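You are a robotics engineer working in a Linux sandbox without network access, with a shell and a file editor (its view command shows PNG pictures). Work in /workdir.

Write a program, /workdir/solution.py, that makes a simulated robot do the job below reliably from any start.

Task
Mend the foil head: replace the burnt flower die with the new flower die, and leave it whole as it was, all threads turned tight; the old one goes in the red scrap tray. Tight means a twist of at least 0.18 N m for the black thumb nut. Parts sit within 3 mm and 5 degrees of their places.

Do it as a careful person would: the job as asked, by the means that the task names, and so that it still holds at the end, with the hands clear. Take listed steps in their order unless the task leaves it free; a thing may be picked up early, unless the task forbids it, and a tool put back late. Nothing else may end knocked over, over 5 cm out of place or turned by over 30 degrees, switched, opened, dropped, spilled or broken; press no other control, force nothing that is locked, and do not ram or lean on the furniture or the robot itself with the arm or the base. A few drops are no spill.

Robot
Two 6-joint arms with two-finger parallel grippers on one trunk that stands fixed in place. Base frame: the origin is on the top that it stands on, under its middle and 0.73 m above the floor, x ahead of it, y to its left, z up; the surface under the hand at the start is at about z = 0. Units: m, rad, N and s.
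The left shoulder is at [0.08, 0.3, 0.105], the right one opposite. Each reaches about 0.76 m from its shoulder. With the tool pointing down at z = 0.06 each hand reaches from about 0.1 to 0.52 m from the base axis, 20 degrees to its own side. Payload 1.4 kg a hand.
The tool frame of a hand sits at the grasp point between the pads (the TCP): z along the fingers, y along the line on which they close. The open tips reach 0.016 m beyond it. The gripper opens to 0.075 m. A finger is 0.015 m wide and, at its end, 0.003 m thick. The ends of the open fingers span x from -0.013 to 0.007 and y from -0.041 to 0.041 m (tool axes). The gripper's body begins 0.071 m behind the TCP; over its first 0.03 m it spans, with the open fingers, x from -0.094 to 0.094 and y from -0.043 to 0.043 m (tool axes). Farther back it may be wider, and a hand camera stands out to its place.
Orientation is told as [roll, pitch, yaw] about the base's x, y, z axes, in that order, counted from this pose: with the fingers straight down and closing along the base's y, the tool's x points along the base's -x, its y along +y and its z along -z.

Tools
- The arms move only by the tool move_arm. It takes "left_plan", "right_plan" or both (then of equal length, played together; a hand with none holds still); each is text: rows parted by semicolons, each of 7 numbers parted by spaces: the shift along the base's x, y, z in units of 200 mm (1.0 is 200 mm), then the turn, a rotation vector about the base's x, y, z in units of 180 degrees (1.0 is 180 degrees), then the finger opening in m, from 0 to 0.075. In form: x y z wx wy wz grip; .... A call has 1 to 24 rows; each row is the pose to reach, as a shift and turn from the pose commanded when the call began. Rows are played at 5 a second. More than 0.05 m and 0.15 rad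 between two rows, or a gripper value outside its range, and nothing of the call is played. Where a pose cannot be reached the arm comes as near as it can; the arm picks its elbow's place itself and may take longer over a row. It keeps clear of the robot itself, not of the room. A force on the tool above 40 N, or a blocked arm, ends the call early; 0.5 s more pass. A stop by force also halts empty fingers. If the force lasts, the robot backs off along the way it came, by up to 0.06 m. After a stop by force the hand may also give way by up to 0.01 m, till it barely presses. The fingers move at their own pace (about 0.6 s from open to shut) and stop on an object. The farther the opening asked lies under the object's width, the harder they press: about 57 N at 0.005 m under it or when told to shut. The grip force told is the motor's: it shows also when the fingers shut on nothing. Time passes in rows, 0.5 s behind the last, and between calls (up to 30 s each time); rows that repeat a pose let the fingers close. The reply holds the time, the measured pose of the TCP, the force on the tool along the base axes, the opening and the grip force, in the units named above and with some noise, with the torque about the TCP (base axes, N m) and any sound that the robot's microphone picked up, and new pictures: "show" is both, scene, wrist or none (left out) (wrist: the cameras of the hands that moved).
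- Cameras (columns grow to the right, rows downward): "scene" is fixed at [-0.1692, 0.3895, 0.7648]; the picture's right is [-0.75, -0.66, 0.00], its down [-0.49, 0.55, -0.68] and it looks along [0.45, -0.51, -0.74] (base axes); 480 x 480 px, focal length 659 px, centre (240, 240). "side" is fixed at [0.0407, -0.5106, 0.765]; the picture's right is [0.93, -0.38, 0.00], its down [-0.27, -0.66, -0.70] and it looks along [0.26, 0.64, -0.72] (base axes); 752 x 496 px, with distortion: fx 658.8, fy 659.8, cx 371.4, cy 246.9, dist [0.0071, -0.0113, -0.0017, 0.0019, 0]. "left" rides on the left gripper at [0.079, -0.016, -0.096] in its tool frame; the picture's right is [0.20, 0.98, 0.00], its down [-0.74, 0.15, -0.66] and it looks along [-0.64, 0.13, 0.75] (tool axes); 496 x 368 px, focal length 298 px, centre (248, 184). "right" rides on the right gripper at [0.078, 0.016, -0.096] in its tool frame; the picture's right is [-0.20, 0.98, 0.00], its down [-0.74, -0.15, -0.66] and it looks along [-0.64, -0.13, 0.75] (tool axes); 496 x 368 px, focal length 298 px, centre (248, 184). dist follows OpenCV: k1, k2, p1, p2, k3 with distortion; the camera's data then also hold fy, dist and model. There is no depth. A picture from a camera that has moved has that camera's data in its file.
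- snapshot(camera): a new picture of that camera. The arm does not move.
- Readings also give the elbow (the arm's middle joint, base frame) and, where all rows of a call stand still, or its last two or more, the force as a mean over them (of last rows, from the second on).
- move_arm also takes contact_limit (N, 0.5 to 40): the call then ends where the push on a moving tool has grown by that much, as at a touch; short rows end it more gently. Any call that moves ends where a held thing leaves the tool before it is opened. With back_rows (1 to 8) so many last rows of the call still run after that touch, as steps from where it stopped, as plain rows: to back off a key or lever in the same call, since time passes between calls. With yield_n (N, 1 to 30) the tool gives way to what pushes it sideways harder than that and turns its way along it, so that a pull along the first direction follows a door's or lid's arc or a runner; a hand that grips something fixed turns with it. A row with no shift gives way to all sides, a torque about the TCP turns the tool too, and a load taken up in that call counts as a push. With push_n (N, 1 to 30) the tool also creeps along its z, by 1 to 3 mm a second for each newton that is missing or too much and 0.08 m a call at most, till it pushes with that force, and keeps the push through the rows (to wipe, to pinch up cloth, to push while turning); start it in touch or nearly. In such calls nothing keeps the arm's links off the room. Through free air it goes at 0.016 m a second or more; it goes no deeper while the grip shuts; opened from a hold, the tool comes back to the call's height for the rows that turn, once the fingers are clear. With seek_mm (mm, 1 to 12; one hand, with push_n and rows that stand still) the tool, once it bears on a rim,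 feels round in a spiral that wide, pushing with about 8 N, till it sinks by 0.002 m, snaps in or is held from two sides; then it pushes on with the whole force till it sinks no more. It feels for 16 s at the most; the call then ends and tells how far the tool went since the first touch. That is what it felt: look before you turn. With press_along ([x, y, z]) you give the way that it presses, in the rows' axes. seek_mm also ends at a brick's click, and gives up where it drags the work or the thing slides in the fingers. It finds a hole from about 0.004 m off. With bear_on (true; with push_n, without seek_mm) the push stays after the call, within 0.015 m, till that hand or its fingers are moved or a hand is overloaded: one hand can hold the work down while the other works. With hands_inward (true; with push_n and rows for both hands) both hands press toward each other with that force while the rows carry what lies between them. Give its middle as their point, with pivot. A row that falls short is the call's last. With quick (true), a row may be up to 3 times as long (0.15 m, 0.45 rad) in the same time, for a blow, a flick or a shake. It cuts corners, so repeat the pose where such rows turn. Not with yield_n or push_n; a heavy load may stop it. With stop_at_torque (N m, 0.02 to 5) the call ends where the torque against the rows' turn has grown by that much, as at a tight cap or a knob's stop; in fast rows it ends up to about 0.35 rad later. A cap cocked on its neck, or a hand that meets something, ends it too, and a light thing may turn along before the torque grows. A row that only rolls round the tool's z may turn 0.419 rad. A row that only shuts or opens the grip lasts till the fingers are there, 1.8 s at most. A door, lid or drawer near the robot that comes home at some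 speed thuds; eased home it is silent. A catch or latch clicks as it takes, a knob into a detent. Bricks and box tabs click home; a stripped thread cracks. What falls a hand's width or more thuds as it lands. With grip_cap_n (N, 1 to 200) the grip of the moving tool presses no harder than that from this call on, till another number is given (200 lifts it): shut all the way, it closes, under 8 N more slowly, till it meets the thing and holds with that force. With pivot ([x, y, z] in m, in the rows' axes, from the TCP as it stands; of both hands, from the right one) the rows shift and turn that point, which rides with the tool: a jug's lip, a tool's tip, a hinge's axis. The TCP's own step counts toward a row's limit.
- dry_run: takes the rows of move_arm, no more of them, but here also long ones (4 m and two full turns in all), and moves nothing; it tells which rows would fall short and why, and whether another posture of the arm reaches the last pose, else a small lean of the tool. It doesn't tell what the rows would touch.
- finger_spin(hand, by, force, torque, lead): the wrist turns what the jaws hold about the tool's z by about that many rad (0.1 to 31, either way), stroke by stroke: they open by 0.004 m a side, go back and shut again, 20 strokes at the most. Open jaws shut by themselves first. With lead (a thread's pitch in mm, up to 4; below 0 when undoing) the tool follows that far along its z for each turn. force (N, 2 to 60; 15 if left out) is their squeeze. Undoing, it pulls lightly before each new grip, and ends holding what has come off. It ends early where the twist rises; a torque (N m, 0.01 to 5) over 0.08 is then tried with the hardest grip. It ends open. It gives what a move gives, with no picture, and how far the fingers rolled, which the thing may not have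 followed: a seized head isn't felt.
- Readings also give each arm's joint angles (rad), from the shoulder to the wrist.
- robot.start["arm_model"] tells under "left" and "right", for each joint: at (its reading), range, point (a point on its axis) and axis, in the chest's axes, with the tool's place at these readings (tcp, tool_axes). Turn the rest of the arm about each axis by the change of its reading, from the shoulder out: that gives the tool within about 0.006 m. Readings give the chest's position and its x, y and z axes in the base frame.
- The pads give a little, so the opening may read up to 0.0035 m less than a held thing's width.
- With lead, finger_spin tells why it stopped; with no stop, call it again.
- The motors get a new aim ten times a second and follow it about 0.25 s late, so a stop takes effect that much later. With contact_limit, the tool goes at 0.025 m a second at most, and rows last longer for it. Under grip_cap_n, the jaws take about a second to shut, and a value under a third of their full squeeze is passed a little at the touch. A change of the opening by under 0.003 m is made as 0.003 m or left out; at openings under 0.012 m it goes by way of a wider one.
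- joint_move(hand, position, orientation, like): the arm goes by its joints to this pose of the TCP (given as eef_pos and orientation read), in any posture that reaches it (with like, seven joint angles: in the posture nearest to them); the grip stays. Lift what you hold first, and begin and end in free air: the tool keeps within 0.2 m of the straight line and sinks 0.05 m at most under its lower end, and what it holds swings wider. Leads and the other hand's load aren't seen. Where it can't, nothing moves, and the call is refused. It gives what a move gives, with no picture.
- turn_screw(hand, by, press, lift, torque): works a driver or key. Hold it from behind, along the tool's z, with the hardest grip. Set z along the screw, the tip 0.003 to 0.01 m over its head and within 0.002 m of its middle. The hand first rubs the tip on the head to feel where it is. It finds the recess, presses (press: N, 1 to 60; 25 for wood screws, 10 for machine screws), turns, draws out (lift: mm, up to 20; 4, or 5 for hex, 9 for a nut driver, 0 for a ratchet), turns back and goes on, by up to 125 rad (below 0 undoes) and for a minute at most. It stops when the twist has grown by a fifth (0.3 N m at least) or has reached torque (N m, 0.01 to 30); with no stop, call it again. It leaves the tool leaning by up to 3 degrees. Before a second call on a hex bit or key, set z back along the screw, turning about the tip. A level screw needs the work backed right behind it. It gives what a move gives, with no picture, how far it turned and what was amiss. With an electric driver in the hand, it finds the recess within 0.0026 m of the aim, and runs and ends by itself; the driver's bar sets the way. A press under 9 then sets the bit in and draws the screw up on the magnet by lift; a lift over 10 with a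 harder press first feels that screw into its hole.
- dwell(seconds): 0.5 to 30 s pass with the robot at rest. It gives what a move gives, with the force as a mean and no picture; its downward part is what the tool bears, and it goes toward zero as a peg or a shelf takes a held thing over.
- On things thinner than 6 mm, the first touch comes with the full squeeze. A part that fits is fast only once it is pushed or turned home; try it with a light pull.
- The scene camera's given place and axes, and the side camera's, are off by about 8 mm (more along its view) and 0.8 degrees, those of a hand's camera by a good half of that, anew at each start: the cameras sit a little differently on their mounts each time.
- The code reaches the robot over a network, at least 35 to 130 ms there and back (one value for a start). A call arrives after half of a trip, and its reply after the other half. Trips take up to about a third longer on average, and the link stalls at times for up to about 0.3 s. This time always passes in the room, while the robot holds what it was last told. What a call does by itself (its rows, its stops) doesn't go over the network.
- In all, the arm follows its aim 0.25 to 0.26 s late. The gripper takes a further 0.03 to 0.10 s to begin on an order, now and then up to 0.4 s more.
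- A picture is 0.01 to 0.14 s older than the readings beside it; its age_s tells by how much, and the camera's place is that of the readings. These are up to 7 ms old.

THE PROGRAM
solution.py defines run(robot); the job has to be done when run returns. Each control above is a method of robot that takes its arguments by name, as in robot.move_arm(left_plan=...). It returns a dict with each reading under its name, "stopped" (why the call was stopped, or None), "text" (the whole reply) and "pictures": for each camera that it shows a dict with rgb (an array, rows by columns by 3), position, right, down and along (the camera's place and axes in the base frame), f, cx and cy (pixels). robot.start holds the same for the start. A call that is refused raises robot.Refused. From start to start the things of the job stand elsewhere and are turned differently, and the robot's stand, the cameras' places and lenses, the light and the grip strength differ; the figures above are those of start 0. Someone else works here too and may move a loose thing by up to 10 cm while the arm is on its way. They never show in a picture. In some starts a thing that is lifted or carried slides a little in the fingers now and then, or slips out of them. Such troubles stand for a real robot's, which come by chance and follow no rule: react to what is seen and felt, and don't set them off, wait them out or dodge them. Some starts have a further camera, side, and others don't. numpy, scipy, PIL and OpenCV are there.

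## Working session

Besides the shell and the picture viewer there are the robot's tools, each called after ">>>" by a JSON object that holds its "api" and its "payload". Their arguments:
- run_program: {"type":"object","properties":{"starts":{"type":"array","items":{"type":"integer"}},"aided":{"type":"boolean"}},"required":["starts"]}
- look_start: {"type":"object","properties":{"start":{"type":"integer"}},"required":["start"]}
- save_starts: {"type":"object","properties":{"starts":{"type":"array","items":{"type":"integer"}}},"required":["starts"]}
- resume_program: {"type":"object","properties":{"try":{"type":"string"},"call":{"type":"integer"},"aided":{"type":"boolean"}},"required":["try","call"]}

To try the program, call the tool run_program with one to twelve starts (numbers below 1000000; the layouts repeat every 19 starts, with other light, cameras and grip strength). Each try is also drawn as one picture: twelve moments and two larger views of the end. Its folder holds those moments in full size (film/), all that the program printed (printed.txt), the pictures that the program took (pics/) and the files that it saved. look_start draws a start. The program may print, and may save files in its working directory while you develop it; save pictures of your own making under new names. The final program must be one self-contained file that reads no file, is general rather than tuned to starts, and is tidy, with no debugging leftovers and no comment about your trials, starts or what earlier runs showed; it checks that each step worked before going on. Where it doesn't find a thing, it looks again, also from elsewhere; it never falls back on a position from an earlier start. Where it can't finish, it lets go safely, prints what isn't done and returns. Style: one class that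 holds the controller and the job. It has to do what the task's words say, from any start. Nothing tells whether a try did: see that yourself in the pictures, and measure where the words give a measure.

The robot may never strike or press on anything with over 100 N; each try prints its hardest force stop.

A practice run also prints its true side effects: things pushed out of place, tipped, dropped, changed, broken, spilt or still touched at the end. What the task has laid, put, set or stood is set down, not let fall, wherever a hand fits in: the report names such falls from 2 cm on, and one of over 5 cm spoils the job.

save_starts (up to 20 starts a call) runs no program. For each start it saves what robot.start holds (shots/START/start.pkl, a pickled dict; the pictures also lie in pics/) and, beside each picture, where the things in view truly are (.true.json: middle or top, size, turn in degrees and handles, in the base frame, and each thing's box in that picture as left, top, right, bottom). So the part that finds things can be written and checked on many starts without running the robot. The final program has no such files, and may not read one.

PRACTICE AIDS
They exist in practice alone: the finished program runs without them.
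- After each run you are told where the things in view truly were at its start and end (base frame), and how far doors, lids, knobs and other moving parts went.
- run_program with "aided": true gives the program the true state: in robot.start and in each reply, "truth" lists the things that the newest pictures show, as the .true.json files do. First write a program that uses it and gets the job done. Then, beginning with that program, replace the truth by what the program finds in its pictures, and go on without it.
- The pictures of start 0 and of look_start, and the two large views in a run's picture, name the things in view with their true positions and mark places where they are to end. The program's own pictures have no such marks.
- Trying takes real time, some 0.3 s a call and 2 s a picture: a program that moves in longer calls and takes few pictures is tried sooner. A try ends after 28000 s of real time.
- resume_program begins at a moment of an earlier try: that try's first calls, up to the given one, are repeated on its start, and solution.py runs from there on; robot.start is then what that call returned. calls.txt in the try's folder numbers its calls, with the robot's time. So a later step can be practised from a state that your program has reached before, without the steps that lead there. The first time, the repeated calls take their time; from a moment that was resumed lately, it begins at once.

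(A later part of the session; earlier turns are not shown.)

```bash
cd /workdir && cat src/e_job.py src/f_see.py
```

```text
# ---------------------------------------------------------------- the controller and the job

OPEN, NUT_OPENING = 0.075, 0.045
REACH, MOST_ROLL, MOST_LEAN = 0.42, 1.95, 0.66              # m from the shoulder; rad of the tool
TRAVEL_HEIGHT, LOOK_HEIGHT = 0.085, 0.15
HOLD_DOUBT = np.r_[np.array([3, 0.7, 2]) * MM, np.radians([0.7, 4, 0.7])]
END_GRIP = 0.062                                            # m from its middle at which the guide is turned over
STROKE = 1.42                                               # rad of roll to either side in turning a nut
TWIST_AIM, TWIST_LEAST = 0.38, 0.27                         # N m; the job asks for 0.18
FAIR = 0.38                                                 # least score of a fit that is believed
SURE = 0.55                                                 # score, over three pictures, that ends a search
TRIES = 7


class FoilHeadMender:
    """Drives the two arms, keeps track of where things are, and does the job step by step.

    The readings differ from the hands' true poses by some millimetres and degrees. Each arm therefore learns its
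    own error from what its camera sees, and all poses here are true ("believed") ones unless named command or read.
    A step that goes wrong raises RuntimeError and is then taken up again from wherever its part has got to.
    """

    def __init__(self, robot):
        self.robot, self.reading = robot, robot.start
        self.fixed_cameras = [name for name in robot.start["pictures"] if name not in SIDE]
        self.arms = {hand: Record(chain=make_chain(robot.start, hand), command=self.read_pose(hand), grip=OPEN,
                                  trim=np.zeros(6), bare_trim=np.zeros(6), rests=0, mount=None, nominal=None,
                                  sightings=[], fitted=None, held=None, hold=None) for hand in SIDE}
        self.head = self.thing("foil head", BASE, ["grey"])
        self.tray = self.thing("scrap tray", TRAY, ["red"])
        self.new_die = self.thing("new die", DIE, ["gold"], (0, 0, 16))
        self.old_die = self.thing("burnt die", DIE, ["dark", "grey"], (0, 0, 16))
        self.frame = self.thing("die frame", FRAME, ["grey", "dark"], (0, 0, 24))
        self.guide = self.thing("foil guide", GUIDE, ["grey"], (0, 0, 34))
        self.nuts = [self.thing("thumb nut", NUT, ["grey", "dark"], (x, 0, 44)) for x in (-STUD_X, STUD_X)]
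        self.stack = [self.old_die, self.frame, self.guide, *self.nuts]
        self.parts = [self.new_die, *self.stack]
        self.leeway, self.chance = None, np.random.default_rng(0)

    @staticmethod
    def thing(name, sort, its_colours, seat=(0, 0, 0)):
        """A thing is "loose", on the "head", in a "hand", in the "tray" or "lost"; spot is the place kept for it."""
        return Record(name=name, kind=sort, colours=its_colours, seat=frame(place=np.array(seat) * MM),
                      pose=None, where="lost", spot=None, gripped=None, flipped=False)

    # ---- readings

    def call(self, control, **arguments):
        try:
            reply = getattr(self.robot, control)(**arguments)
        except self.robot.Refused as refusal:
            raise RuntimeError(f"the robot refused {control}: {refusal}") from refusal
        if "left_eef_pos" in reply:
            self.reading = reply
        return reply

    def read_pose(self, hand):
        axes = Rotation.from_euler("xyz", self.reading[hand + "_orientation"]).as_matrix() @ FINGERS_DOWN
        return frame(axes, self.reading[hand + "_eef_pos"])

    def gap(self, hand):
        return self.reading[hand + "_finger_gap"]

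    # ---- each arm's error, as a Gaussian process over its poses

    def error_terms(self, hand, read):
        jacobian = solve(self.arms[hand].chain, read).jacobian
        mount = np.kron(np.diag([0.001, 0.005]), read[:3, :3])
        basis = np.hstack([jacobian * JOINT_DOUBT, mount, np.eye(6)[:, :3] * (0.012, 0.012, 0.002)])
        return Record(mean=jacobian @ SAG, basis=basis, place=np.r_[read[:3, 3], 0.057 * read[:3, :3].ravel()] / 0.07)

    def error(self, hand, read):
        here, fitted = self.error_terms(hand, read), self.arms[hand].fitted
        if fitted is None:
            return here.mean
        closeness = np.exp(-0.5 * norm(fitted.places - here.place, axis=1) ** 2)
        return here.mean + here.basis @ fitted.gains + LOCAL_ERROR @ (closeness @ fitted.weights)

    def learn(self, view, found, true, doubt):
        """A thing that is known to be at true, within doubt, was found elsewhere: the difference is the arm's."""
        arm, seen = self.arms[view.hand], self.error_terms(view.hand, view.read)
        lever = np.eye(6)
        lever[:3, 3:] = np.cross(np.eye(3), found.pose[:3, 3] - view.tool[:3, 3])
        unsure = 4 * inv(found.information + np.diag(spread(20, 20, 5, 5) ** -2)) + np.diag(doubt ** 2)
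        seen.doubt = lever @ unsure @ lever.T + np.diag(spread(0.5, 0.4, 0.15, 0.15) ** 2)
        seen.miss = offset(true @ inv(found.pose) @ view.tool, view.read) - seen.mean
        arm.sightings = arm.sightings[-79:] + [seen]
        basis, places = np.vstack([s.basis for s in arm.sightings]), np.array([s.place for s in arm.sightings])
        closeness = np.exp(-0.5 * norm(places[:, None] - places, axis=-1) ** 2)
        table = basis @ basis.T + np.kron(closeness, LOCAL_ERROR) + block_diag(*(s.doubt for s in arm.sightings))
        weights = np.linalg.solve(table, np.concatenate([s.miss for s in arm.sightings]))
        arm.fitted = Record(places=places, gains=basis.T @ weights, weights=weights.reshape(-1, 6))

    def believed(self, hand, read=None):
        read = self.read_pose(hand) if read is None else read
        return nudge(read, self.error(hand, read))

    def command_for(self, hand, pose):
        """The command that takes the hand to a pose, leaning where the joints end, with the arm's posture there."""
        command = nudge(pose, -self.error(hand, nudge(pose, -self.error(hand, pose))))
        posture = solve(self.arms[hand].chain, command)
        return (command if posture.lean < 0.002 and posture.short < 0.5 * MM else posture.tool), posture

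    # ---- moving

    def plan(self, hand, commands):
        arm = self.arms[hand]
        rows = [np.r_[offset(command, arm.command) / ROW_UNITS, arm.grip] for command in commands]
        return {hand + "_plan": ";".join(" ".join(f"{value:.5f}" for value in row) for row in rows)}

    def play(self, hand, commands, **options):
        """Play commanded poses as rows; False if the robot ended them early."""
        arm = self.arms[hand]
        rows = [arm.command]
        for command in commands:
            start, step = rows[-1], offset(command, rows[-1])
            count = int(max(norm(step[:3]) / 0.048, norm(step[3:]) / 0.147)) + 1
            rows += [nudge(start, step * (i + 1) / count) for i in range(count)]
        for first in range(1, len(rows), 24):
            batch = rows[first:first + 24]
            reply = self.call("move_arm", **self.plan(hand, batch), **options)
            early = bool(reply["stopped"]) or "out of reach" in reply["text"]
            if "out of reach" in reply["text"]:
                arm.trim = arm.bare_trim = np.zeros(6)
            arm.command = nudge(self.read_pose(hand), -arm.trim) if early else batch[-1]
            if arm.held and self.gap(hand) < min(0.6 * arm.held.kind.width, arm.held.kind.width - 6 * MM):
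                raise RuntimeError(f"the {self.part_with(hand, 'lost').name} slipped out of the fingers")
            if early:
                return False
        return True

    def follow(self, hand, poses, **options):
        """Go through the poses, each joint commanded ahead by what friction holds it back."""
        joints, lead, commands = solve(self.arms[hand].chain, self.read_pose(hand)).joints, 0, []
        for pose in poses:
            command, posture = self.command_for(hand, pose)
            lead = np.clip(lead + 5 * (posture.joints - joints), -DEAD_BAND, DEAD_BAND)
            joints = posture.joints
            commands.append(nudge(command, posture.jacobian @ lead))
        return self.play(hand, commands + [commands[-1], command], **options)

    def shoulder(self, hand):
        return self.arms[hand].chain.points[0, :2]

    def radius(self, hand, pose):
        return norm(pose[:2, 3] - self.shoulder(hand))

    def bearing(self, hand, pose):
        return np.arctan2(*(pose[:2, 3] - self.shoulder(hand))[::-1])

    def roll_of(self, hand, pose):
        return wrap(yaw_of(pose) - self.bearing(hand, pose))

    def track(self, hand, start, end, pace=0.025):
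        """Poses from start to end that keep off the shoulder and turn the way round that the wrist can."""
        yaw = self.bearing(hand, end) + self.roll_of(hand, end) - self.bearing(hand, start) - self.roll_of(hand, start)
        rest = offset(spun(end, -yaw), start)
        count = int(max(norm(rest[:3]) / pace, (abs(yaw) + norm(rest[3:])) / 0.135)) + 1
        poses = [spun(nudge(start, rest * share), yaw * share) for share in np.arange(1, count + 1) / count]
        least = min(self.radius(hand, start), self.radius(hand, end), 0.2)
        for pose in poses:
            pose[:2, 3] += (pose[:2, 3] - self.shoulder(hand)) * max(0, least / self.radius(hand, pose) - 1)
        return poses

    def move(self, hand, pose, pace=0.012):
        return self.follow(hand, self.track(hand, self.believed(hand), pose, pace))

    def shake(self, hand, poses, first=1.1, last=1.1):
        """Go through the poses while all joints swing by about their dead band, which takes the friction out."""
        commands, step = [], shiver(self.command_for(hand, poses[0])[1].jacobian)
        for i, (pose, size) in enumerate(zip(poses, np.linspace(first, last, len(poses)))):
            command = self.command_for(hand, pose)[0]
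            commands += [nudge(command, step * size * (-1) ** i)] * 2
        return self.play(hand, commands + [command])

    def settle(self, hand, pose, within=1.2 * MM):
        """Come to rest at a pose in free air. Where the hand then rests shows how far its load pulls it off."""
        arm = self.arms[hand]
        for _ in range(4):
            free = self.shake(hand, [pose] * 11, 1.9, 0.4)
            miss = offset(self.read_pose(hand), arm.command)
            if not free or norm(miss[:3]) > 9 * MM:
                raise RuntimeError(f"something is in the way of the {hand} hand")
            arm.rests += 1
            self.retrim(hand, np.clip(arm.trim - miss / min(arm.rests, 3), -spread(8, 14, 2, 2), spread(8, 14, 2, 2)))
            self.note("settle", hand, miss * MD)
            if norm(miss * (1, 1, 0.7, 0.05, 0.05, 0.06)) < within:
                return

    def retrim(self, hand, trim):
        """Set the step by which the robot's own command is kept off ours, to make up for the arm's sag."""
        arm = self.arms[hand]
        arm.command, arm.trim = nudge(arm.command, arm.trim - trim), trim

    def set_grip(self, hand, opening):
        arm = self.arms[hand]
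        if arm.grip != opening:
            arm.grip = opening
            self.play(hand, [arm.command] * 2)

    # ---- keeping clear of things

    def placed(self, skip=None):
        """The things that lie in known places."""
        return [thing for thing in (self.head, self.tray, *self.parts)
                if thing is not skip and thing.where not in ("hand", "lost")]

    def ground(self, points, margin, skip=None):
        """The height of the known things under these points, each grown sideways by margin."""
        height = np.zeros(points.shape[:-1])
        for thing in self.placed(skip):
            height = np.maximum(height, heights(thing.kind, thing.pose, points, margin))
        return height

    def clearance(self, points, margin, skip=None):
        return (points[:, 2] - self.ground(points, margin, skip)).min()

    def crowding(self, points):
        """How far these points reach in among things that are not the job's, which lean away from the robot."""
        nearer = points - np.outer(points[:, 2], (0.45, 0, 0))
        return max(0, 0.02 - np.maximum(self.leeway[cell_of(points)], self.leeway[cell_of(nearer)]).min())

    def travel(self, hand, goal):
        """Go to a pose over all that is in the way; a held part stays low, so that it would not fall far."""
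        arm, start = self.arms[hand], self.believed(hand)
        body = gripper_points(self.gap(hand))
        if arm.held:
            body = np.vstack([body, apply(arm.hold, arm.held.kind.hull)])
        route = [start] + self.track(hand, start, goal, 0.015)
        level = np.array([pose[2, 3] - self.clearance(apply(pose, body), 0.012) + 0.015 for pose in route])
        if not arm.held and apart(start, goal) > 0.04:
            level = np.maximum(level, TRAVEL_HEIGHT)
        level[1:-1] = np.maximum.reduce([level[:-2], level[1:-1], level[2:]])
        level[[0, -1]] = np.maximum(level[[0, -1]], (start[2, 3], goal[2, 3]))
        level = np.minimum(np.maximum.accumulate(level), np.maximum.accumulate(level[::-1])[::-1])
        if apart(start, goal) < 0.006 and norm(offset(goal, start)[3:]) < 0.12:
            level = np.minimum(level, max(start[2, 3], goal[2, 3]))
        poses = [start]
        for pose, before, z in zip(route + [goal], np.r_[start[2, 3], level], np.r_[level, goal[2, 3]]):
            corner = at_height(pose, before) if z < before else at_height(poses[-1], z)
            for stop in (corner, at_height(pose, z)):
                if abs(stop - poses[-1]).max() > 1e-4:
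                    poses += self.track(hand, poses[-1], stop, 0.02)
        self.follow(hand, poses[1:] or [goal])
        self.note("travel", hand, goal[:3, 3] / MM, "top", level.max() / MM, "miss", offset(goal, self.believed(hand)) * MD)
        if norm(offset(goal, self.believed(hand))[:3]) > 0.022:
            raise RuntimeError(f"the {hand} hand did not get to where it was sent")

    def reaches(self, hand, pose):
        """Whether the arm can come down to this pose, as its geometry and, near its body, the robot itself tell."""
        command, posture = self.command_for(hand, pose)
        if posture.short > MM or posture.lean > 0.06 or abs(self.roll_of(hand, pose)) > MOST_ROLL:
            return False
        if min(self.radius(hand, pose), norm(pose[:2, 3])) > 0.21:
            return True
        above = at_height(command, TRAVEL_HEIGHT)
        way = self.track(hand, at_height(self.read_pose(hand), TRAVEL_HEIGHT), above)[::-5][::-1] + [command]
        text = self.call("dry_run", **self.plan(hand, way))["text"]
        self.note("dry", hand, len(way), text[:160])
        short = re.search(r"fall short: row ([\d, ]+)", text)
        return not short or max(map(int, re.findall(r"\d+", short[1]))) < len(way) - 1

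    @staticmethod
    def rest_pose(hand, yaw=0.0):
        return pointing_down((0.25, SIDE[hand] * 0.33, LOOK_HEIGHT), yaw)

    def park(self, hand):
        if norm(offset(self.believed(hand), self.rest_pose(hand)) * (1, 1, 1, 0.1, 0.1, 0.1)) > 0.03:
< truncated lines 269-329 >
...and)
            way[0] = max(way[0], 0.3 * abs(way[1]))
            for radius in np.linspace(np.clip(norm(way), 0.2, 0.36), 0.2, 6):
                tool = pointing_down((*(self.shoulder(hand) + way * radius / norm(way)), 0.12), yaw)
                if not self.crowding(apply(tool, gripper_points(OPEN))):
                    break
            self.travel(hand, tool)
            yield self.look(hand)

    def model_of(self, thing, without=None):
        if thing is not self.head:
            return thing.kind.model
        parts = [part for part in self.parts if part.where == "head" and part is not without]
        return join(BASE.model, *(moved(part.kind.model, *(inv(thing.pose) @ part.pose)[:3, 3] / MM) for part in parts))

    def find_things(self):
        """Find the head, the tray and the new die, and where the table is bare."""
        views = list(self.sweep())
        whole = join(BASE.model, *(moved(part.kind.model, *part.seat[:3, 3] / MM) for part in self.stack))
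        fits = self.agreeing(views, self.head, whole)
        self.head.where = "loose"
        for part in self.stack:
            part.pose, part.where = self.seat_of(part), "head"
        for view, found in ((found.view, found) for found in fits if found.view.hand):
            found = polish(view, whole, found, spread(20, 20, 5, 5))
            self.note("first", view.hand, found.match, found.count)
            if found.match > 0.55 and found.count > 400:
                self.learn(view, found, self.turned_like(self.head.pose, found.pose, 2), spread(1, 1, 0.5, 0.3))
        for view in views:
            if view.hand:
                self.place_view(view)
        for thing in (self.tray, self.new_die):
            self.agreeing(views, thing, thing.kind.model)
            thing.where = "loose"
        wood = [cv2.erode(from_above(view, colours(view)["wood"]), np.ones((5, 5))) for view in views]
        clear = (np.max(wood, axis=0) > 0.5) | (self.ground(TABLE, 0.035) > 0)
        clear = cv2.morphologyEx(clear.astype(np.uint8), cv2.MORPH_CLOSE, np.ones((3, 3)))
        self.leeway = CELL * (distance_transform_edt(clear) - distance_transform_edt(1 - clear))

    def work_place(self, thing=None):
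        """The cells within reach of a hand, without those on which other things stand."""
        within = np.min([norm(TABLE[..., :2] - self.shoulder(hand), axis=-1) for hand in SIDE], axis=0) < REACH + 0.09
        return within & (self.ground(TABLE, 0, thing) < 5 * MM)

    def agreeing(self, views, thing, model):
        """Put a thing where the most pictures agree that it is, and give their fits."""
        fits = [best_of(detect(view, thing, model, self.work_place(thing))) for view in views]
        fits = [found for found in fits if found.score > FAIR]
        groups = [[other for other in fits if apart(other.pose, found.pose) < 0.05 and other.score > found.score - 0.2
                   and abs(wrap(yaw_of(other.pose) - yaw_of(found.pose), 2 * np.pi / thing.kind.turns)) < 0.2]
                  for found in fits]
        self.note("found", thing.name, [(f.view.hand, round(f.score, 2), (f.pose[:3, 3] / MM).round().tolist()) for f in fits])
        if not groups:
            raise RuntimeError(f"the {thing.name} is nowhere to be seen")
        group = max(groups, key=lambda members: sum(found.score ** 3 for found in members))
        poses = [self.turned_like(found.pose, group[0].pose, thing.kind.turns) for found in group]
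        x, y, *_, yaw = np.median([offset(pose, poses[0]) for pose in poses], axis=0)
        thing.pose = flat((*(poses[0][:2, 3] + (x, y)), 0), yaw_of(poses[0]) + yaw)
        return group

    @staticmethod
    def turned_like(pose, other, turns):
        """Of the poses that look the same, the one that is nearest to the other."""
        poses = [pose @ flat((0, 0, 0), 2 * np.pi * i / turns) for i in range(turns)]
        return min(poses, key=lambda same: norm(offset(same, other)[3:]))

    def align(self, view, least=FAIR, wide=False):
        """Correct the arm and the view by how the picture shows the head; False if it does not show it well."""
        model, pose = self.model_of(self.head), self.head.pose
        found = fit(view, model, pose, spread(4, 4, 1.5, 1.5), view.held)
        if wide and found.match < 0.66:
            doubt = spread(20, 20, 5, 5)
            wider = polish(view, model, search(view, model, scatter(pose, spread(0, 7, 2.3, 3), 40), 60, doubt), doubt)
            found = wider if wider.match > found.match + 0.03 else found
        self.note("head", view.hand, found.match, found.count, offset(pose @ inv(found.pose) @ view.tool, view.tool) * MD)
        self.show(view, [(model, found.pose)] + view.held)
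        if found.match < least or found.count < 150:
            return False
        self.learn(view, found, pose, np.zeros(6))
        view.pose, view.tool = (pose @ inv(found.pose) @ place for place in (view.pose, view.tool))
        return True

    def sight_head(self, hand, least=FAIR):
        view = self.look(hand)
        return view if self.align(view, least, wide=not view.held) else None

    def others(self, view, thing):
        """What may hide a thing in this picture."""
        return view.held + [(other.kind.model, other.pose) for other in self.placed(thing)]

    def single_out(self, view, thing):
        """Take the edges of the known things out of a picture, so that they are not mistaken for this thing's."""
        self.align(view, 0.5)
        for other in self.placed(thing):
            explain(view, other.kind.model, other.pose, self.others(view, other))

    def sight_thing(self, hand, thing):
        """Find a loose thing near where it is thought to be; if it is not there, it counts as lost."""
        view, model, level = self.look(hand), thing.kind.model, 4 * MM * (thing.where == "tray")
        if view.held:
            cover(view, apply(view.held[0][1], self.arms[hand].held.kind.hull))
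        if self.lies_flat(thing.pose, level):
            guesses, reach, doubt = scatter(thing.pose, spread(0, 3, 1, 3), 16), 30, spread(10, 4, 1.5, 5)
        else:
            self.single_out(view, thing)
            guesses, reach, doubt = scatter(thing.pose, spread(0, 3, 4, 4), 50), 16, spread(6, 4, 6, 6)
        found = graded(view, thing, model, search(view, model, guesses, reach, doubt, self.others(view, thing)))
        self.note("part", thing.name, found.match, found.score, found.count, offset(found.pose, thing.pose) * MD)
        self.show(view, [(model, found.pose)])
        if found.score < FAIR:
            thing.where = "lost"
            raise RuntimeError(f"the {thing.name} is not where it was")
        if self.lies_flat(thing.pose, level) and self.lies_flat(found.pose, level) and thing is not self.tray:
            self.learn(view, found, flat((*found.pose[:2, 3], level), yaw_of(found.pose)), spread(50, 1, 1, 30))
        thing.pose = self.levelled(self.believed(hand, view.read) @ inv(view.tool) @ found.pose, level)

    @staticmethod
    def lies_flat(pose, level=0.0):
        return tilt_of(pose) < 0.09 and abs(pose[2, 3] - level) < 0.009

    def levelled(self, pose, level=0.0):
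        return flat((*pose[:2, 3], level), yaw_of(pose)) if self.lies_flat(pose, level) else pose

    def sight_hold(self, hand):
        """Measure how the held part sits in the fingers; False if it cannot be made out."""
        arm, view = self.arms[hand], self.look(hand)
        view.pose, model = arm.mount, arm.held.kind.model
        found = fit(view, model, arm.hold, HOLD_DOUBT)
        if found.match < 0.68:
            wider = search(view, model, scatter(arm.hold, HOLD_DOUBT * 2.5, 80), 12, HOLD_DOUBT * 3)
            found = wider if wider.match > found.match + 0.05 else found
        self.note("hold", arm.held.name, found.match, found.count, offset(found.pose, arm.hold) * MD, found.pose[:3, 3] / MM)
        self.show(view, [(model, found.pose)])
        if found.match > FAIR:
            arm.hold = found.pose
        return found.match > FAIR

    def on_seat(self, view, part):
        """Fits of a part on its studs or in its pocket, at any height."""
        seat, model = self.seat_of(part), part.kind.model
        fits = [fit(view, model, at_height(seat, z), spread(2, 3, 2, 1), self.others(view, part))
                for z in np.arange(seat[2, 3], self.entry_of(part), 2.5 * MM)]
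        return [graded(view, part, model, found) for found in fits if self.is_on_seat(part, found.pose)]

    def is_on_seat(self, part, pose):
        seat = self.seat_of(part)
        return (apart(pose, seat) < 3.5 * MM and tilt_of(pose) < 0.12 and pose[2, 3] < self.entry_of(part) - 2 * MM
                and (part.kind is NUT or abs(wrap(yaw_of(pose) - yaw_of(seat), 2 * np.pi / part.kind.turns)) < 0.05))

    # ---- looking for what is lost

    def fallen_on_things(self, part, near):
        """Poses in which a part that dropped near here may rest on other things or lean against them."""
        sort, poses = part.kind, []
        for draw in self.chance.normal(size=(2500, 4)) * self.chance.choice((0.25, 1), (2500, 1)):
            pose = flat((*(near[:2, 3] + 0.03 * draw[:2]), 0), yaw_of(near) + draw[2] * (9 if sort.falls else 0.35))
            if self.ground(apply(pose, sort.hull), 0, part).any():
                if sort.falls and self.chance.random() < 0.7:
                    pose = toppled(sort, pose, self.chance.choice(sort.falls))
                    poses.append(raised(pose, -self.clearance(apply(pose, sort.model.points), 0, part)))
                else:
                    poses.append(tipped(sort, pose, lambda points: self.ground(points, 0, part)))
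        return poses

    def candidates(self, view, thing, near, span):
        """Fits of a lost thing on the table within span of a place."""
        wanted = self.work_place(thing) & (self.leeway > -0.01) & (norm(TABLE[..., :2] - near[:2, 3], axis=-1) < span)
        return [found for tilt in (0, *thing.kind.falls)
                for found in detect(view, thing, thing.kind.model, wanted, self.others(view, thing), tilt)
                if found.score > FAIR and self.possible(thing, found.pose)]

    def possible(self, thing, pose):
        """Whether a thing can rest at this pose: on something, where nothing else stood, and off its look-alikes."""
        points = apply(pose, thing.kind.model.points)
        return (self.leeway[cell_of(points.mean(0))] > -0.005 and self.clearance(points, 3 * MM, thing) < 7 * MM
                and points[:, 2].min() > -7 * MM
                and not any(other.kind is thing.kind and apart(pose, other.pose) < 0.02 for other in self.placed(thing)))

    def weighed(self, thing, pose, views):
        """How well these pictures bear out that a thing is at this pose."""
        model, size = thing.kind.model, len(thing.kind.model.points)
        fits = [graded(view, thing, model, search(view, model, [pose], 6, spread(3, 3, 3, 3), self.others(view, thing)))
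                for view in views]
        steps = [offset(found.pose, pose) for found in fits if found.score > FAIR and found.count > 0.15 * size]
        return Record(pose=nudge(pose, np.mean(steps or [np.zeros(6)], axis=0)), witnesses=len(steps), fits=fits,
                      score=sum((found.score - 0.3) * found.count / size for found in fits))

    def examine(self, thing, near, views):
        """The pose of a lost thing that best explains these pictures of a place."""
        model, fits = thing.kind.model, []
        for view in views:
            self.single_out(view, thing)
        guesses = self.fallen_on_things(thing, near) if thing is not self.tray else []
        for view in views:
            fits += self.candidates(view, thing, near, 0.2)
            if apart(near, self.seat_of(thing)) < 0.05:
                fits += self.on_seat(view, thing)
            for some in filter(None, (guesses[0::3], guesses[1::3], guesses[2::3])):
                found = search(view, model, some, 10, spread(8, 8, 10, 8), self.others(view, thing), tries=6)
                fits.append(polish(view, model, found, spread(8, 8, 10, 8), self.others(view, thing)))
        poses = [found.pose for found in fits if found.match > FAIR and self.possible(thing, found.pose)]
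        best = best_of(self.weighed(thing, pose, views) for pose in poses)
        if best.score > 0:
            best = best_of([best, self.weighed(thing, best.pose, views)])
            self.note("examined", thing.name, len(guesses), len(poses), best.score, best.witnesses, best.pose[:3, 3] / MM, np.degrees(tilt_of(best.pose)))
        self.show(views[0], [(model, best.pose)] if best.score > 0 else [])
        self.show(views[1], [(model, best.pose)] if best.score > 0 else [])
        self.show(views[2], [(model, best.pose)] if best.score > 0 else [])
        return best

    def hints(self, thing):
        """Where to look for a lost thing: at its last place, and then wherever some picture shows the like of it."""
        yield thing.pose
        fits = [found for view in self.sweep() for found in self.candidates(view, thing, thing.pose, 0.5)]
        backing = [sum(other.score ** 3 for other in fits if apart(other.pose, found.pose) < 0.035) for found in fits]
        self.note("hints", [(round(b, 2), (f.pose[:2, 3] / MM).round().tolist()) for b, f in zip(backing, fits)])
        yield from (fits[i].pose for i in np.argsort(backing)[::-1])

    def locate(self, thing):
        """Find a lost thing. The first find that is beyond doubt is taken, else the best on which two pictures agree."""
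        thing.where, visited, finds = "lost", [], []
        for place in self.hints(thing):
            while len(visited) < 8 and all(apart(place, pose) > 0.03 for pose in visited):
                visited.append(place)
                found = self.examine(thing, place, list(self.views_round(place)))
                if found.score > 0.2:
                    place = found.pose
                    finds += [found] * (found.witnesses > 1)
                    if found.score > SURE:
                        break
            if best_of(finds).score > SURE:
                break
        if best_of(finds).score < 0.3:
            raise RuntimeError(f"the {thing.name} is nowhere to be seen")
        pose = best_of(finds).pose if thing.kind.falls else self.turned_like(best_of(finds).pose, thing.pose, 2)
        seated = self.is_on_seat(thing, pose)
        thing.pose = at_height(self.seat_of(thing), pose[2, 3]) if seated else self.levelled(pose)
        thing.where = "head" if seated else "loose"
        if thing is self.guide:
            ridges = [fit(found.view, RIDGES, found.pose, spread(0.3, 0.3, 0.3, 0.3), widths=(1.5, 1))
                      for found in best_of(finds).fits]
            thing.flipped = sum((found.match - 0.3) * found.count for found in ridges) < 0
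            self.note("ridges", [round(found.match, 2) for found in ridges])
        self.tell(thing)
```

```bash
cd /workdir && cat src/g_hand.py
```

```text
    # ---- gripping and setting down

    @staticmethod
    def opening_for(part):
        return NUT_OPENING if part.kind is NUT and part.where == "head" else min(OPEN, part.kind.width + 0.03)

    def room_for(self, tool, opening, skip=None):
        """How far the gripper at this pose would reach into known things, and in among the others."""
        body = apply(tool, gripper_points(opening))
        return max(0, -self.clearance(body, 2.5 * MM, skip)), self.crowding(body)

    def grasp_for(self, hand, part):
        """Open the fingers for a part and give the tool pose to grip it from, leaning towards its axis."""
        sort, options = part.kind, []
        openings = (self.opening_for(part), sort.width + 9 * MM)
        for i, lean, tight in itertools.product(range(sort.turns), np.linspace(-MOST_LEAN, MOST_LEAN, 5), (0, 1)):
            across, axis = part.pose[:3, :3] @ turn(UP * 2 * np.pi * i / sort.turns)[:, 1], part.pose[:3, 2]
            if abs(across[2]) > (0.75 if sort.falls else 0.45):
                continue
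            down = (across * across[2] - UP) / np.sqrt(1 - across[2] ** 2)
            pitch = np.arctan2(np.cross(axis, down) @ across, -axis @ down)
            along = turn(across * lean) @ down
            place = apply(part.pose, UP * sort.waist) - along * (sort.grip - sort.waist)
            grasp = frame(np.c_[np.cross(across, along), across, along], place)
            lift, crowding = self.room_for(grasp, openings[tight], part)
            cost = (abs(self.roll_of(hand, grasp)) + 4 * abs(across[2]) + 300 * lift + 30 * crowding + 0.8 * tight
                    + 4 * (abs(lean) if abs(pitch) < 0.5 else abs(wrap(pitch - lean)))
                    + (sort.turns == 2 and part.gripped not in (None, i)))
            if crowding < 0.04 and lift < (9 if sort.falls else 6) * MM:
                options.append((cost, len(options), i, openings[tight], raised(grasp, lift)))
        for _, _, i, opening, grasp in sorted(options):
            if self.reaches(hand, grasp):
                part.gripped = i if part.where == "head" else part.gripped
                self.set_grip(hand, opening)
                return grasp
        if part.where != "head":
            self.drag_out(hand, part)
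        raise RuntimeError(f"the {part.name} lay where the {hand} hand could not grip it")

    def drag_starts(self, part, way):
        """Poses of the shut fingers behind a small part, or in a plate's window at its lower side."""
        sort, pose = part.kind, part.pose
        if sort.falls:
            behind = apply(pose, UP * sort.height / 2) - way * (sort.width / 2 + 0.013)
            return [pointing_down((*behind[:2], 0.022), np.arctan2(way[1], way[0]) + i * np.pi / 2) for i in range(4)]
        low = -np.clip(5 * pose[2, 1], -1, 1) * (sort.window - 7 * MM)
        return [pointing_down((*apply(pose, (side * (0.013 - sort.window), low, 0))[:2], 0.018),
                              yaw_of(pose) + (side < 0) * np.pi) for side in (1, -1)]

    def drag_out(self, hand, part):
        """Push or draw a part that cannot be gripped out into the open."""
        hull, options = apply(part.pose, part.kind.hull), []
        for angle, far in itertools.product(yaw_of(part.pose) + np.arange(16) * np.pi / 8, (0.05, 0.09, 0.13)):
            way = np.array([np.cos(angle), np.sin(angle), 0])
            path = [way * length for length in np.linspace(0, far, 7)]
            blocked = [np.mean(self.ground(hull + step, 0, part) > hull[:, 2] + 5 * MM) for step in path]
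            cost = (10 * (max(blocked) - blocked[0]) + 30 * self.crowding(hull + path[-1]) + 3 * far
                    + 3 * np.mean(self.ground(hull + path[-1], 0.022, part) > 0))
            for start in self.drag_starts(part, way):
                tools = [frame(start[:3, :3], start[:3, 3] + step) for step in path[::2]]
                lift, crowding = np.max([self.room_for(tool, 0, part) for tool in tools], axis=0)
                if lift < max(8 * MM, hull[:, 2].mean() - 5 * MM) and crowding < 0.035:
                    options.append((cost + 30 * (lift + crowding) + 0.1 * abs(self.roll_of(hand, start)), len(options),
                                    raised(tools[0], lift), raised(tools[-1], lift)))
        for _, _, start, end in sorted(options)[:30]:
            if self.reaches(hand, start) and self.reaches(hand, end):
                self.note("DRAG", part.name, start[:3, 3] / MM, end[:3, 3] / MM)
                self.set_grip(hand, 0.0)
                self.travel(hand, raised(start, 0.06))
                self.settle(hand, raised(start, 0.05), 2 * MM)
                self.shake(hand, [raised(start, z) for z in np.linspace(0.045, 0, 11)])
                self.shake(hand, self.track(hand, start, end, 4 * MM), 0.7, 0.7)
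                part.pose, part.where = nudge(part.pose, 0.8 * offset(end, start)), "lost"
                return

    def close_on(self, hand, part):
        """Shut the fingers, which turns and shifts the part to lie square between them."""
        hold = inv(self.believed(hand)) @ part.pose
        self.set_grip(hand, 0.0)
        self.note("closed", part.name, self.gap(hand) / MM)
        if not -4 * MM < self.gap(hand) - part.kind.width < 3 * MM:
            if part.where != "head" or self.gap(hand) < part.kind.width:
                part.where = "lost"
            raise RuntimeError(f"the fingers missed the {part.name}")
        turns = part.kind.turns
        across = max((hold[:3, :3] @ turn(UP * 2 * np.pi * i / turns)[:, 1] for i in range(turns)), key=lambda way: way[1])
        axes = Rotation.align_vectors([(0, 1, 0)], [across])[0].as_matrix() @ hold[:3, :3]
        waist = apply(hold, UP * part.kind.waist) * (1, 0, 1)
        self.arms[hand].hold = frame(axes, waist - axes[:, 2] * part.kind.waist)

    def take(self, hand, part):
        arm = self.arms[hand]
        arm.held, arm.rests, arm.bare_trim, part.where = part, 0, arm.trim, "hand"
        self.retrim(hand, arm.trim + np.r_[UP * part.kind.sag, 0, 0, 0])

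    def part_with(self, hand, where):
        """Note that the held part is no longer carried, and give it."""
        arm = self.arms[hand]
        part, arm.held, arm.rests = arm.held, None, 2
        part.pose, part.where = self.believed(hand) @ arm.hold, where
        self.retrim(hand, arm.bare_trim)
        return part

    def let_go(self, hand, where):
        part = self.part_with(hand, where)
        self.play(hand, [self.read_pose(hand)])
        self.set_grip(hand, min(OPEN, part.kind.width + 0.022))
        return part

    def held_pose(self, hand):
        return self.believed(hand) @ self.arms[hand].hold

    def slant(self, hand):
        """The angle between the held part's axis and the fingers."""
        return tilt_of(frame(FINGERS_DOWN) @ self.arms[hand].hold)

    def pick_up(self, hand, part, off_middle=0.0):
        for lift in (0.055, 0.025):
            self.travel(hand, raised(self.grasp_for(hand, part), lift))
            self.sight_thing(hand, part)
        grasp = self.grasp_for(hand, part) @ frame(place=(off_middle, 0, 0))
        self.travel(hand, raised(grasp, 0.022))
        if self.gap(hand) < part.kind.width + 0.012:
            self.settle(hand, raised(grasp, 0.022))
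        self.move(hand, raised(grasp, 5 * MM))
        self.settle(hand, raised(grasp, 3.5 * MM), 2 * MM)
        before = part.pose
        self.sight_thing(hand, part)
        grasp[:2, 3] += part.pose[:2, 3] - before[:2, 3]
        self.shake(hand, [raised(grasp, z * MM) for z in (2, 1, 0, -1, -1)], 1.3, 0.8)
        self.note("grasp", offset(self.believed(hand), grasp) * MD)
        self.close_on(hand, part)
        self.take(hand, part)

    def tool_for(self, hand, pose):
        """The easiest tool pose that puts the held part at this pose, or at one that looks the same."""
        arm = self.arms[hand]
        turns = arm.held.kind.turns
        tools = [spun(pose, 2 * np.pi * i / turns) @ inv(arm.hold) for i in range(turns)]
        return min(enumerate(tools), key=lambda item: abs(self.roll_of(hand, item[1])) + (turns == 2) * item[0])[1]

    def tool_to_stand(self, hand, pose):
        """The tool pose that stands the held part at this pose."""
        arm, options = self.arms[hand], []
        if self.slant(hand) > 0.3:
            return self.tool_to_right(hand, pose)[1]
        for i in range(arm.held.kind.turns):
            tool = spun(pose, 2 * np.pi * i / arm.held.kind.turns) @ inv(arm.hold)
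            options.append((abs(self.roll_of(hand, tool)) + np.dot(self.room_for(tool, self.opening_for(arm.held)), (100, 30)), i, tool))
        return next((tool for _, _, tool in sorted(options) if self.reaches(hand, tool)), min(options)[2])

    def tool_to_right(self, hand, pose):
        """For a part that sits askew in the fingers: how cramped this place is, and the tool pose to put it there.

        The hand leans so that the part stands, or where it cannot lean that far, so that it lies on its side."""
        arm, options = self.arms[hand], []
        sort, slant = arm.held.kind, np.arctan2(arm.hold[0, 2], -arm.hold[2, 2])
        lean = slant - np.sign(slant) * 1.65 * (abs(slant) > MOST_LEAN + sort.tipping)
        for roll in (1.2, -1.2):
            level = pointing_down(pose[:3, 3], self.bearing(hand, pose) + roll)
            tools = [level @ frame(turn((0, angle, 0))) for angle in np.clip((lean, -lean), -MOST_LEAN, MOST_LEAN)]
            tools = [raised(tool, pose[2, 3] - apply(tool @ arm.hold, sort.model.points)[:, 2].min()) for tool in tools]
            cramped = np.sum([self.room_for(raised(tool, 3 * MM), self.opening_for(arm.held)) for tool in tools])
            options.append((cramped + MM * (roll * self.roll_of(hand, self.believed(hand)) < 0), tools[0]))
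        return min(options, key=lambda option: option[0])

    def set_down(self, hand, pose, where="loose"):
        """Lower the held part until it is borne, let go, and see that it stands there."""
        self.travel(hand, raised(self.tool_to_stand(hand, pose), 0.013))
        self.sight_hold(hand)
        tool = self.tool_to_stand(hand, pose)
        self.travel(hand, raised(tool, 0.013))
        for steps in ((9, 6, 4, 2, 0, -2, -4, -6), (-7, -9, -11, -13)):
            self.shake(hand, [raised(tool, z * MM) for z in steps], 1.3, 0.8)
            above = self.believed(hand)[2, 3] - tool[2, 3]
            if above < 2.5 * MM:
                break
        self.note("down", offset(self.believed(hand), tool) * MD)
        if above > 9 * MM:
            self.leeway = np.minimum(self.leeway, norm(TABLE[..., :2] - pose[:2, 3], axis=-1))
            raise RuntimeError(f"something is in the way of the {self.arms[hand].held.name}")
        askew, part = self.slant(hand) > 0.3, self.let_go(hand, where)
        part.pose = flat((*part.pose[:2, 3], pose[2, 3]), yaw_of(part.pose))
        self.move(hand, raised(self.believed(hand), 0.05))
        if askew:
            self.locate(part)
        else:
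            self.sight_thing(hand, part)

    def free_spots(self, part, hands):
        """The bare places that these hands reach, nearest first, and those with little room for the fingers last."""
        sort, spots = part.kind, []
        turned = np.radians([0, 30, -30, 60, -60, 90] if sort.turns == 2 else [0])
        for x, y, angle in itertools.product(np.arange(0.1, 0.42, 0.01), np.arange(-0.5, 0.5, 0.02), turned):
            spot = flat((x, y, 0), yaw_of(self.head.pose) + angle)
            radii = [self.radius(hand, spot) for hand in hands]
            if norm((x, y)) > 0.15 and 0.19 < min(radii) and max(radii) < REACH + 0.025:
                cramped = max(0, 0.1 - self.leeway[cell_of(spot[:3, 3])]) + 3 * max(0, max(radii) - REACH + 0.01)
                spots.append((apart(spot, part.pose) + 0.03 * abs(angle) + 8 * cramped, len(spots), spot))
        kept = [other for other in self.parts if other.spot is not None and other is not part]
        for margin in (0.012, 0.002):
            room = np.array([0.008, 0.022]) + sort.half if sort.turns == 2 else np.full(2, sort.width / 2 + 0.022)
            area = sort.hull[sort.hull[:, 2] == 0] * (*(room / sort.half), 0)
            for _, _, spot in sorted(spots):
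                points = apply(spot, np.vstack([area, area / 2]))
                if (self.leeway[cell_of(points)].min() > margin and not self.ground(points, margin, part).any()
                        and not any(heights(other.kind, other.spot, points, margin + 0.004).any() for other in kept)):
                    yield spot
        raise RuntimeError(f"there is no room to lay the {part.name} down")

    def lay_down(self, hand, *other_hands):
        """Put the held part on the table, where the other hand too reaches it if that is asked."""
        part = self.arms[hand].held
        part.pose = self.held_pose(hand)
        spots, part.spot = self.free_spots(part, [hand, *other_hands]), None
        if self.slant(hand) > 0.3:
            spots = (spot for i, spot in enumerate(spots) if self.tool_to_right(hand, spot)[0] < (1 + i / 20) * MM)
        elif part.flipped:
            spots = (spot for spot in spots if self.suits_turning(hand, spot))
        self.set_down(hand, next(spots))

    def hand_between(self, start, goal):
        """The hand that reaches both places, if there is one."""
        hands = sorted(SIDE, key=lambda hand: self.radius(hand, goal))
        return next((hand for hand in hands if self.radius(hand, goal) < max(REACH, self.radius(hands[0], goal) + MM)
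                     and self.radius(hand, start) < REACH + 0.01), None)

    def grip(self, hand, part):
        if part.where == "head":
            self.take_off(self.use(hand), part)
        else:
            self.pick_up(self.use(hand), part)
            self.move(hand, raised(self.believed(hand), 0.016))
        self.sight_hold(hand)
        return hand

    def fetch(self, part, goal):
        """Get a part, upright, into a hand that reaches the goal; by way of the table if need be."""
        for _ in range(7):
            hand, nearest = self.hand_between(part.pose, goal), self.nearest_hand(part.pose)
            if hand and not part.flipped and (part.where == "head" or self.lies_flat(part.pose)):
                return self.grip(hand, part)
            if part.flipped and self.lies_flat(part.pose) and self.suits_turning(nearest, part.pose, 0.02):
                self.turn_over(self.use(nearest), part)
            elif part.flipped:
                self.lay_down(self.grip(nearest, part))
            else:
                self.lay_down(self.grip(hand or nearest, part), hand or self.nearest_hand(goal))
        raise RuntimeError(f"the {part.name} cannot be got into the right hand")

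    # ---- turning the guide over

    @staticmethod
    def page_arc(middle, side):
        """Tool poses that raise the guide by one end while the other lies on the table, from the grasp at its middle."""
        lever = GUIDE.half[0] + END_GRIP
        return [middle @ frame(turn((0, side * min(0.8, angle), 0)),
                               (side * (lever * np.cos(angle) - GUIDE.half[0]), 0, -lever * np.sin(angle)))
                for angle in np.linspace(0, 1, 17)]

    def suits_turning(self, hand, pose, slack=0.0):
        middles = [pointing_down((*pose[:2, 3], GUIDE.grip), yaw_of(pose) + yaw) for yaw in (0, np.pi)]
        middle = min(middles, key=lambda tool: abs(self.roll_of(hand, tool)))
        return (0.2 - slack < self.radius(hand, pose) < 0.31 + slack and abs(self.roll_of(hand, middle)) > 0.8 - 10 * slack
                and all(sum(self.room_for(tool, OPEN, self.guide)) <= slack / 3
                        for side in (1, -1) for tool in self.page_arc(middle, side)[::4]))

    def turn_over(self, hand, part):
        """Turn the guide like a page: it swings in a light grip, and a lean in a firm one takes it past upright."""
        self.pick_up(hand, part, END_GRIP)
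        middle, pose = self.believed(hand) @ frame(place=(-END_GRIP, 0, 0)), part.pose
        up, down = self.page_arc(middle, 1), self.page_arc(middle, -1)[::-1]
        try:
            for poses, squeeze in ((up, 4), (self.track(hand, up[-1], down[0]) + down[:6], 200), (down[6:], 4)):
                self.play(hand, [self.arms[hand].command] * 4, grip_cap_n=squeeze)
                self.note("squeeze", self.reading[hand + "_finger_force"], self.gap(hand) / MM)
                self.follow(hand, poses)
                self.tell(part)
        finally:
            if self.arms[hand].held:
                self.let_go(hand, "lost")
            part.pose = pose
            self.play(hand, [self.arms[hand].command], grip_cap_n=200)
        self.move(hand, raised(self.believed(hand), 0.05))
        self.locate(part)

    # ---- work on the head

    def seat_of(self, part):
        return self.head.pose @ part.seat

    @staticmethod
    def entry_of(part):
        """The height at which a part meets its pocket or its studs."""
        return POCKET_TOP if part.kind is DIE else STUD_TOP

    def approach(self, hand, poses):
        """Look at the head from these poses, so that the hand knows its way there."""
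        seen = []
        for pose in poses:
            self.travel(hand, pose)
            seen.append(self.sight_head(hand))
        if not any(seen):
            raise RuntimeError("the head cannot be made out")

    def take_off(self, hand, part):
        if part.kind is NUT:
            self.unscrew(hand, part)
        else:
            grasp = self.grasp_for(hand, part)
            self.approach(hand, [at_height(grasp, z) for z in (0.105, 0.09)])
            self.move(hand, raised(grasp, 5 * MM))
            for lift in (0.5, 1.5, 2.5):
                self.settle(hand, raised(grasp, lift * MM))
                self.sight_head(hand)
                if self.believed(hand)[2, 3] > grasp[2, 3] - MM:
                    break
            self.note("grasp", offset(self.believed(hand), grasp) * MD)
            self.close_on(hand, part)
            self.take(hand, part)
        self.lift_clear(hand)

    def lift_clear(self, hand):
        """Draw the held part straight up out of the pocket or off the studs."""
        rise = self.entry_of(self.arms[hand].held) + 0.012 - self.held_pose(hand)[2, 3]
        if rise > 0:
            self.move(hand, raised(self.believed(hand), rise), 0.004)
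        if self.held_pose(hand)[2, 3] < self.entry_of(self.arms[hand].held) + 2 * MM:
            raise RuntimeError(f"the {self.arms[hand].held.name} does not come off")

    def put_on(self, hand, part):
        """Lower the held part into its pocket or over its studs; a nut is left in the fingers, ready to be turned."""
        arm, seat, entry = self.arms[hand], self.seat_of(part), self.entry_of(part)
        rest = THREAD_START if part.kind is NUT else seat[2, 3]

        def tool(z, aside=(0, 0)):
            pose = flat((*(seat[:2, 3] + aside), z), yaw_of(seat))
            if part.kind is not NUT:
                return self.tool_for(hand, pose)
            return spun(pose, self.bearing(hand, pose) + STROKE - yaw_of(pose @ inv(arm.hold))) @ inv(arm.hold)

        for attempt in range(5):
            aside = 1.5 * MM * (attempt > 1) * np.array([np.cos(2.1 * attempt), np.sin(2.1 * attempt)])
            for height, go in ((entry + 0.012, self.travel), (entry + 0.005, self.settle)):
                go(hand, tool(height, aside))
                if not self.sight_hold(hand) or self.slant(hand) > 0.2:
                    raise RuntimeError(f"the {part.name} sits askew in the fingers")
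                if part.kind.turns > 2:
                    self.sight_head(hand, 0.55)
            self.tell(part)
            if self.press_home(hand, lambda z, stir: tool(z, aside + stir), entry + 0.004, rest):
                return
            self.lift_clear(hand)
        raise RuntimeError(f"the {part.name} does not go on")

    def press_home(self, hand, tool, height, rest):
        """Go down in stages as long as the part follows; where it hangs, stir it round under a light push."""
        stuck = 0
        while stuck < 3:
            goal = max(height - (0.007 if stuck else 0.013), rest - 0.005 - stuck * 2 * MM)
            steps = np.r_[np.linspace(height, goal, 9)[1:], goal] if not stuck else np.full(11, goal)
            stir = [stuck * 1.8 * MM * np.array([np.cos(angle), np.sin(angle)]) for angle in np.arange(len(steps)) * 0.7]
            self.shake(hand, [tool(z, aside) for z, aside in zip(steps, stir[:-1] + [0])])
            before, height = height, self.held_pose(hand)[2, 3]
            self.note("pressed", stuck, height / MM, np.array(self.reading[hand + "_wrist_force"]))
            if height < rest + 2.8 * MM:
                return True
            stuck = 0 if height < before - (2 if stuck else 6.5) * MM else stuck + 1
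        return False

    def check_seated(self, hand, part):
        """See from above that a part sits in its place."""
        self.move(hand, at_height(self.believed(hand), 0.1 if part.kind is NUT else 0.09))
        view = self.sight_head(hand)
        found = best_of(self.on_seat(view, part) if view else [])
        self.note("seated", part.name, found.score, *([offset(found.pose, self.seat_of(part)) * MD] if found.score else []))
        self.tell(part)
        if found.score < FAIR or found.pose[2, 3] > self.seat_of(part)[2, 3] + 2.5 * MM:
            part.where = "lost"
            raise RuntimeError(f"the {part.name} does not sit in its place")

    # ---- turning the nuts

    def nut_grasp(self, hand, nut, roll):
        return pointing_down(nut.pose[:3, 3] + UP * NUT.grip, self.bearing(hand, nut.pose) + roll)

    def roll_over_nut(self, hand, nut, end, lift=0.0, **options):
        start = self.roll_of(hand, self.believed(hand))
        rolls = np.linspace(start, end, int(abs(end - start) / 0.135) + 2)[1:]
        return self.follow(hand, [raised(self.nut_grasp(hand, nut, roll), lift) for roll in rolls], **options)

    def reach_nut(self, hand, nut, roll):
        self.set_grip(hand, NUT_OPENING)
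        self.approach(hand, [at_height(self.nut_grasp(hand, nut, turned), 0.104) for turned in (0, -roll, 0, roll)])
        self.move(hand, self.nut_grasp(hand, nut, roll))
        self.settle(hand, self.nut_grasp(hand, nut, roll), 3 * MM)
        self.close_on(hand, nut)

    def grip_anew(self, hand, nut, roll):
        self.set_grip(hand, NUT_OPENING)
        self.roll_over_nut(hand, nut, roll)
        self.close_on(hand, nut)

    def unscrew(self, hand, nut):
        self.reach_nut(hand, nut, -STROKE)
        for _ in range(24):
            self.roll_over_nut(hand, nut, STROKE)
            nut.pose = at_height(nut.pose, min(nut.pose[2, 3] + STROKE / np.pi * PITCH, THREAD_START))
            if nut.pose[2, 3] > THREAD_START - 1.5 * MM and self.comes_up(hand, nut):
                return
            self.grip_anew(hand, nut, -STROKE)
        raise RuntimeError("a thumb nut does not come off")

    def comes_up(self, hand, nut):
        """Try the gripped nut with a light pull, and take it if it comes."""
        start = self.believed(hand)
        self.take(hand, nut)
        self.move(hand, raised(start, 0.012), 0.004)
        self.note("pull", (self.believed(hand)[2, 3] - start[2, 3]) / MM)
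        if self.believed(hand)[2, 3] > start[2, 3] + 0.006:
            return True
        pose = nut.pose
        self.part_with(hand, "head").pose = pose
        self.play(hand, [self.command_for(hand, start)[0]])
        return False

    def screw_down(self, hand, nut):
        """Run the gripped nut down its stud and turn it tight."""
        seat = self.seat_of(nut)
        for stroke in range(26):
            stopped = not self.roll_over_nut(hand, nut, -STROKE, -2 * MM, stop_at_torque=0.2)
            nut.pose = at_height(seat, max(nut.pose[2, 3] - (not stopped) * STROKE / np.pi * PITCH, seat[2, 3]))
            if stopped or nut.pose[2, 3] <= seat[2, 3]:
                first = self.tighten(hand, nut)
                if first > TWIST_AIM or first > 0.1 and max(first, self.tighten(hand, nut)) > TWIST_LEAST:
                    self.set_grip(hand, NUT_OPENING)
                    return
            self.grip_anew(hand, nut, STROKE)
        raise RuntimeError("a thumb nut does not get tight")

    def tighten(self, hand, nut):
        """Turn the nut on in small steps; gives the twist that it took, beyond the wrist's own friction."""
        def twist_at(roll):
            self.play(hand, [self.command_for(hand, self.nut_grasp(hand, nut, roll))[0]] * 3)
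            return self.reading[hand + "_torque"][2]

        self.set_grip(hand, NUT_OPENING)
        self.roll_over_nut(hand, nut, 0.8)
        friction = np.mean([twist_at(roll) for roll in np.arange(0.7, 0.3, -0.07)][2:])
        self.close_on(hand, nut)
        twists = [0.0]
        for roll in np.arange(0.28, -0.45, -0.035):
            twists.append(twist_at(roll) - friction)
            if min(twists[-2:]) > TWIST_AIM - 0.03 and np.mean(twists[-2:]) > TWIST_AIM:
                break
        self.note("tighten", friction, np.array(twists) * 10)
        return np.convolve(twists, [0.5, 0.5]).max()
```

```bash
cd /workdir && cat src/h_main.py
```

```text
    # ---- the job

    def get_ready(self):
        for hand, arm in self.arms.items():
            if arm.mount is None:
                self.calibrate_camera(hand)
                self.settle(hand, self.believed(hand))
                arm.trim = np.zeros(6)
        for thing in (self.head, self.tray, *self.parts):
            thing.where = "lost"
        self.find_things()
        if not all(self.hand_between(self.head.pose, thing.pose) for thing in (self.tray, self.new_die)):
            self.old_die.spot = next(self.free_spots(self.old_die, SIDE))
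        for part in self.stack[1:]:
            part.spot = next(self.free_spots(part, [self.nearest_hand(part.pose)]))

    def lay_aside(self, part):
        for _ in range(5):
            if part.where == "loose" and self.lies_flat(part.pose):
                return
            self.lay_down(self.grip(self.nearest_hand(part.pose), part))
        raise RuntimeError(f"the {part.name} does not stay upright")

    def in_tray(self, part):
        return (abs(apply(inv(self.tray.pose), apply(part.pose, UP * DIE.waist))[:2]) < TRAY.half - 0.012).all()

    def scrap(self, part):
        if part.where == "head" or not self.in_tray(part):
            hand = self.fetch(part, self.tray.pose)
            self.travel(hand, raised(self.tool_to_stand(hand, self.tray.pose), TRAY.height + 0.015))
            self.sight_thing(hand, self.tray)
            self.set_down(hand, raised(self.tray.pose, 4 * MM), "tray")
            if not self.in_tray(part):
                raise RuntimeError(f"the {part.name} is not in the tray")
        part.where, part.spot = "tray", None

    def build_in(self, part):
        seat, hand = self.seat_of(part), None
        if part.where != "head" or part.flipped or part.kind is not NUT and part.pose[2, 3] > seat[2, 3] + 2.5 * MM:
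            hand = self.fetch(part, seat)
            self.put_on(hand, part)
            if part.kind is NUT:
                self.part_with(hand, "head").pose = at_height(seat, THREAD_START)
                self.play(hand, [self.read_pose(hand)])
            else:
                self.let_go(hand, "head")
        elif part.kind is NUT:
            hand = self.use(self.nearest_hand(seat))
            self.reach_nut(hand, part, STROKE)
        if part.kind is NUT:
            self.screw_down(hand, part)
        part.pose = seat
        if hand:
            self.check_seated(hand, part)

    def recover(self):
        """After a mishap: put down what is held, and get the empty hands up out of the work."""
        for hand, arm in self.arms.items():
            if arm.held:
                if self.tray.where == "lost":
                    self.locate(self.tray)
                if apart(self.held_pose(hand), self.seat_of(arm.held)) < 0.01:
                    self.lift_clear(hand)
                self.lay_down(hand)
                continue
            if arm.grip == 0 and self.gap(hand) > 5 * MM:
                self.set_grip(hand, min(OPEN, self.gap(hand) + 0.018))
            if self.believed(hand)[2, 3] < 0.1:
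                self.move(hand, at_height(self.believed(hand), 0.105))
            self.set_grip(hand, OPEN)

    def persist(self, step, *part):
        for attempt in range(TRIES):
            try:
                if attempt:
                    self.recover()
                for lost in (thing for thing in part if thing.where == "lost"):
                    self.locate(lost)
                return step(*part)
            except RuntimeError as error:
                trouble = error
                self.note("TROUBLE", trouble)
                print(f"Mishap: {trouble}.")
        raise trouble

    def mend(self):
        steps = [("finding the head, the tray and the new die", self.get_ready)]
        steps += [(f"taking off the {part.name}", self.lay_aside, part) for part in (*self.nuts, self.guide, self.frame)]
        steps += [("putting the burnt die in the tray", self.scrap, self.old_die)]
        steps += [(f"fitting the {part.name}", self.build_in, part) for part in (self.new_die, *self.stack[1:])]
        try:
            while steps:
                self.persist(*steps[0][1:])
                steps.pop(0)
            print("Done: the head is whole with the new die, both nuts are tight, and the burnt die is in the tray.")
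        except RuntimeError as trouble:
            print(f"Given up, as {trouble}. Not done: {'; '.join(step[0] for step in steps)}.")
        self.withdraw()

    def withdraw(self):
        """End with both hands empty, open and clear of the work."""
        for _ in range(3):
            try:
                self.recover()
                for hand in SIDE:
                    self.park(hand)
                return
            except RuntimeError as trouble:
                print(f"Mishap: {trouble}.")
```

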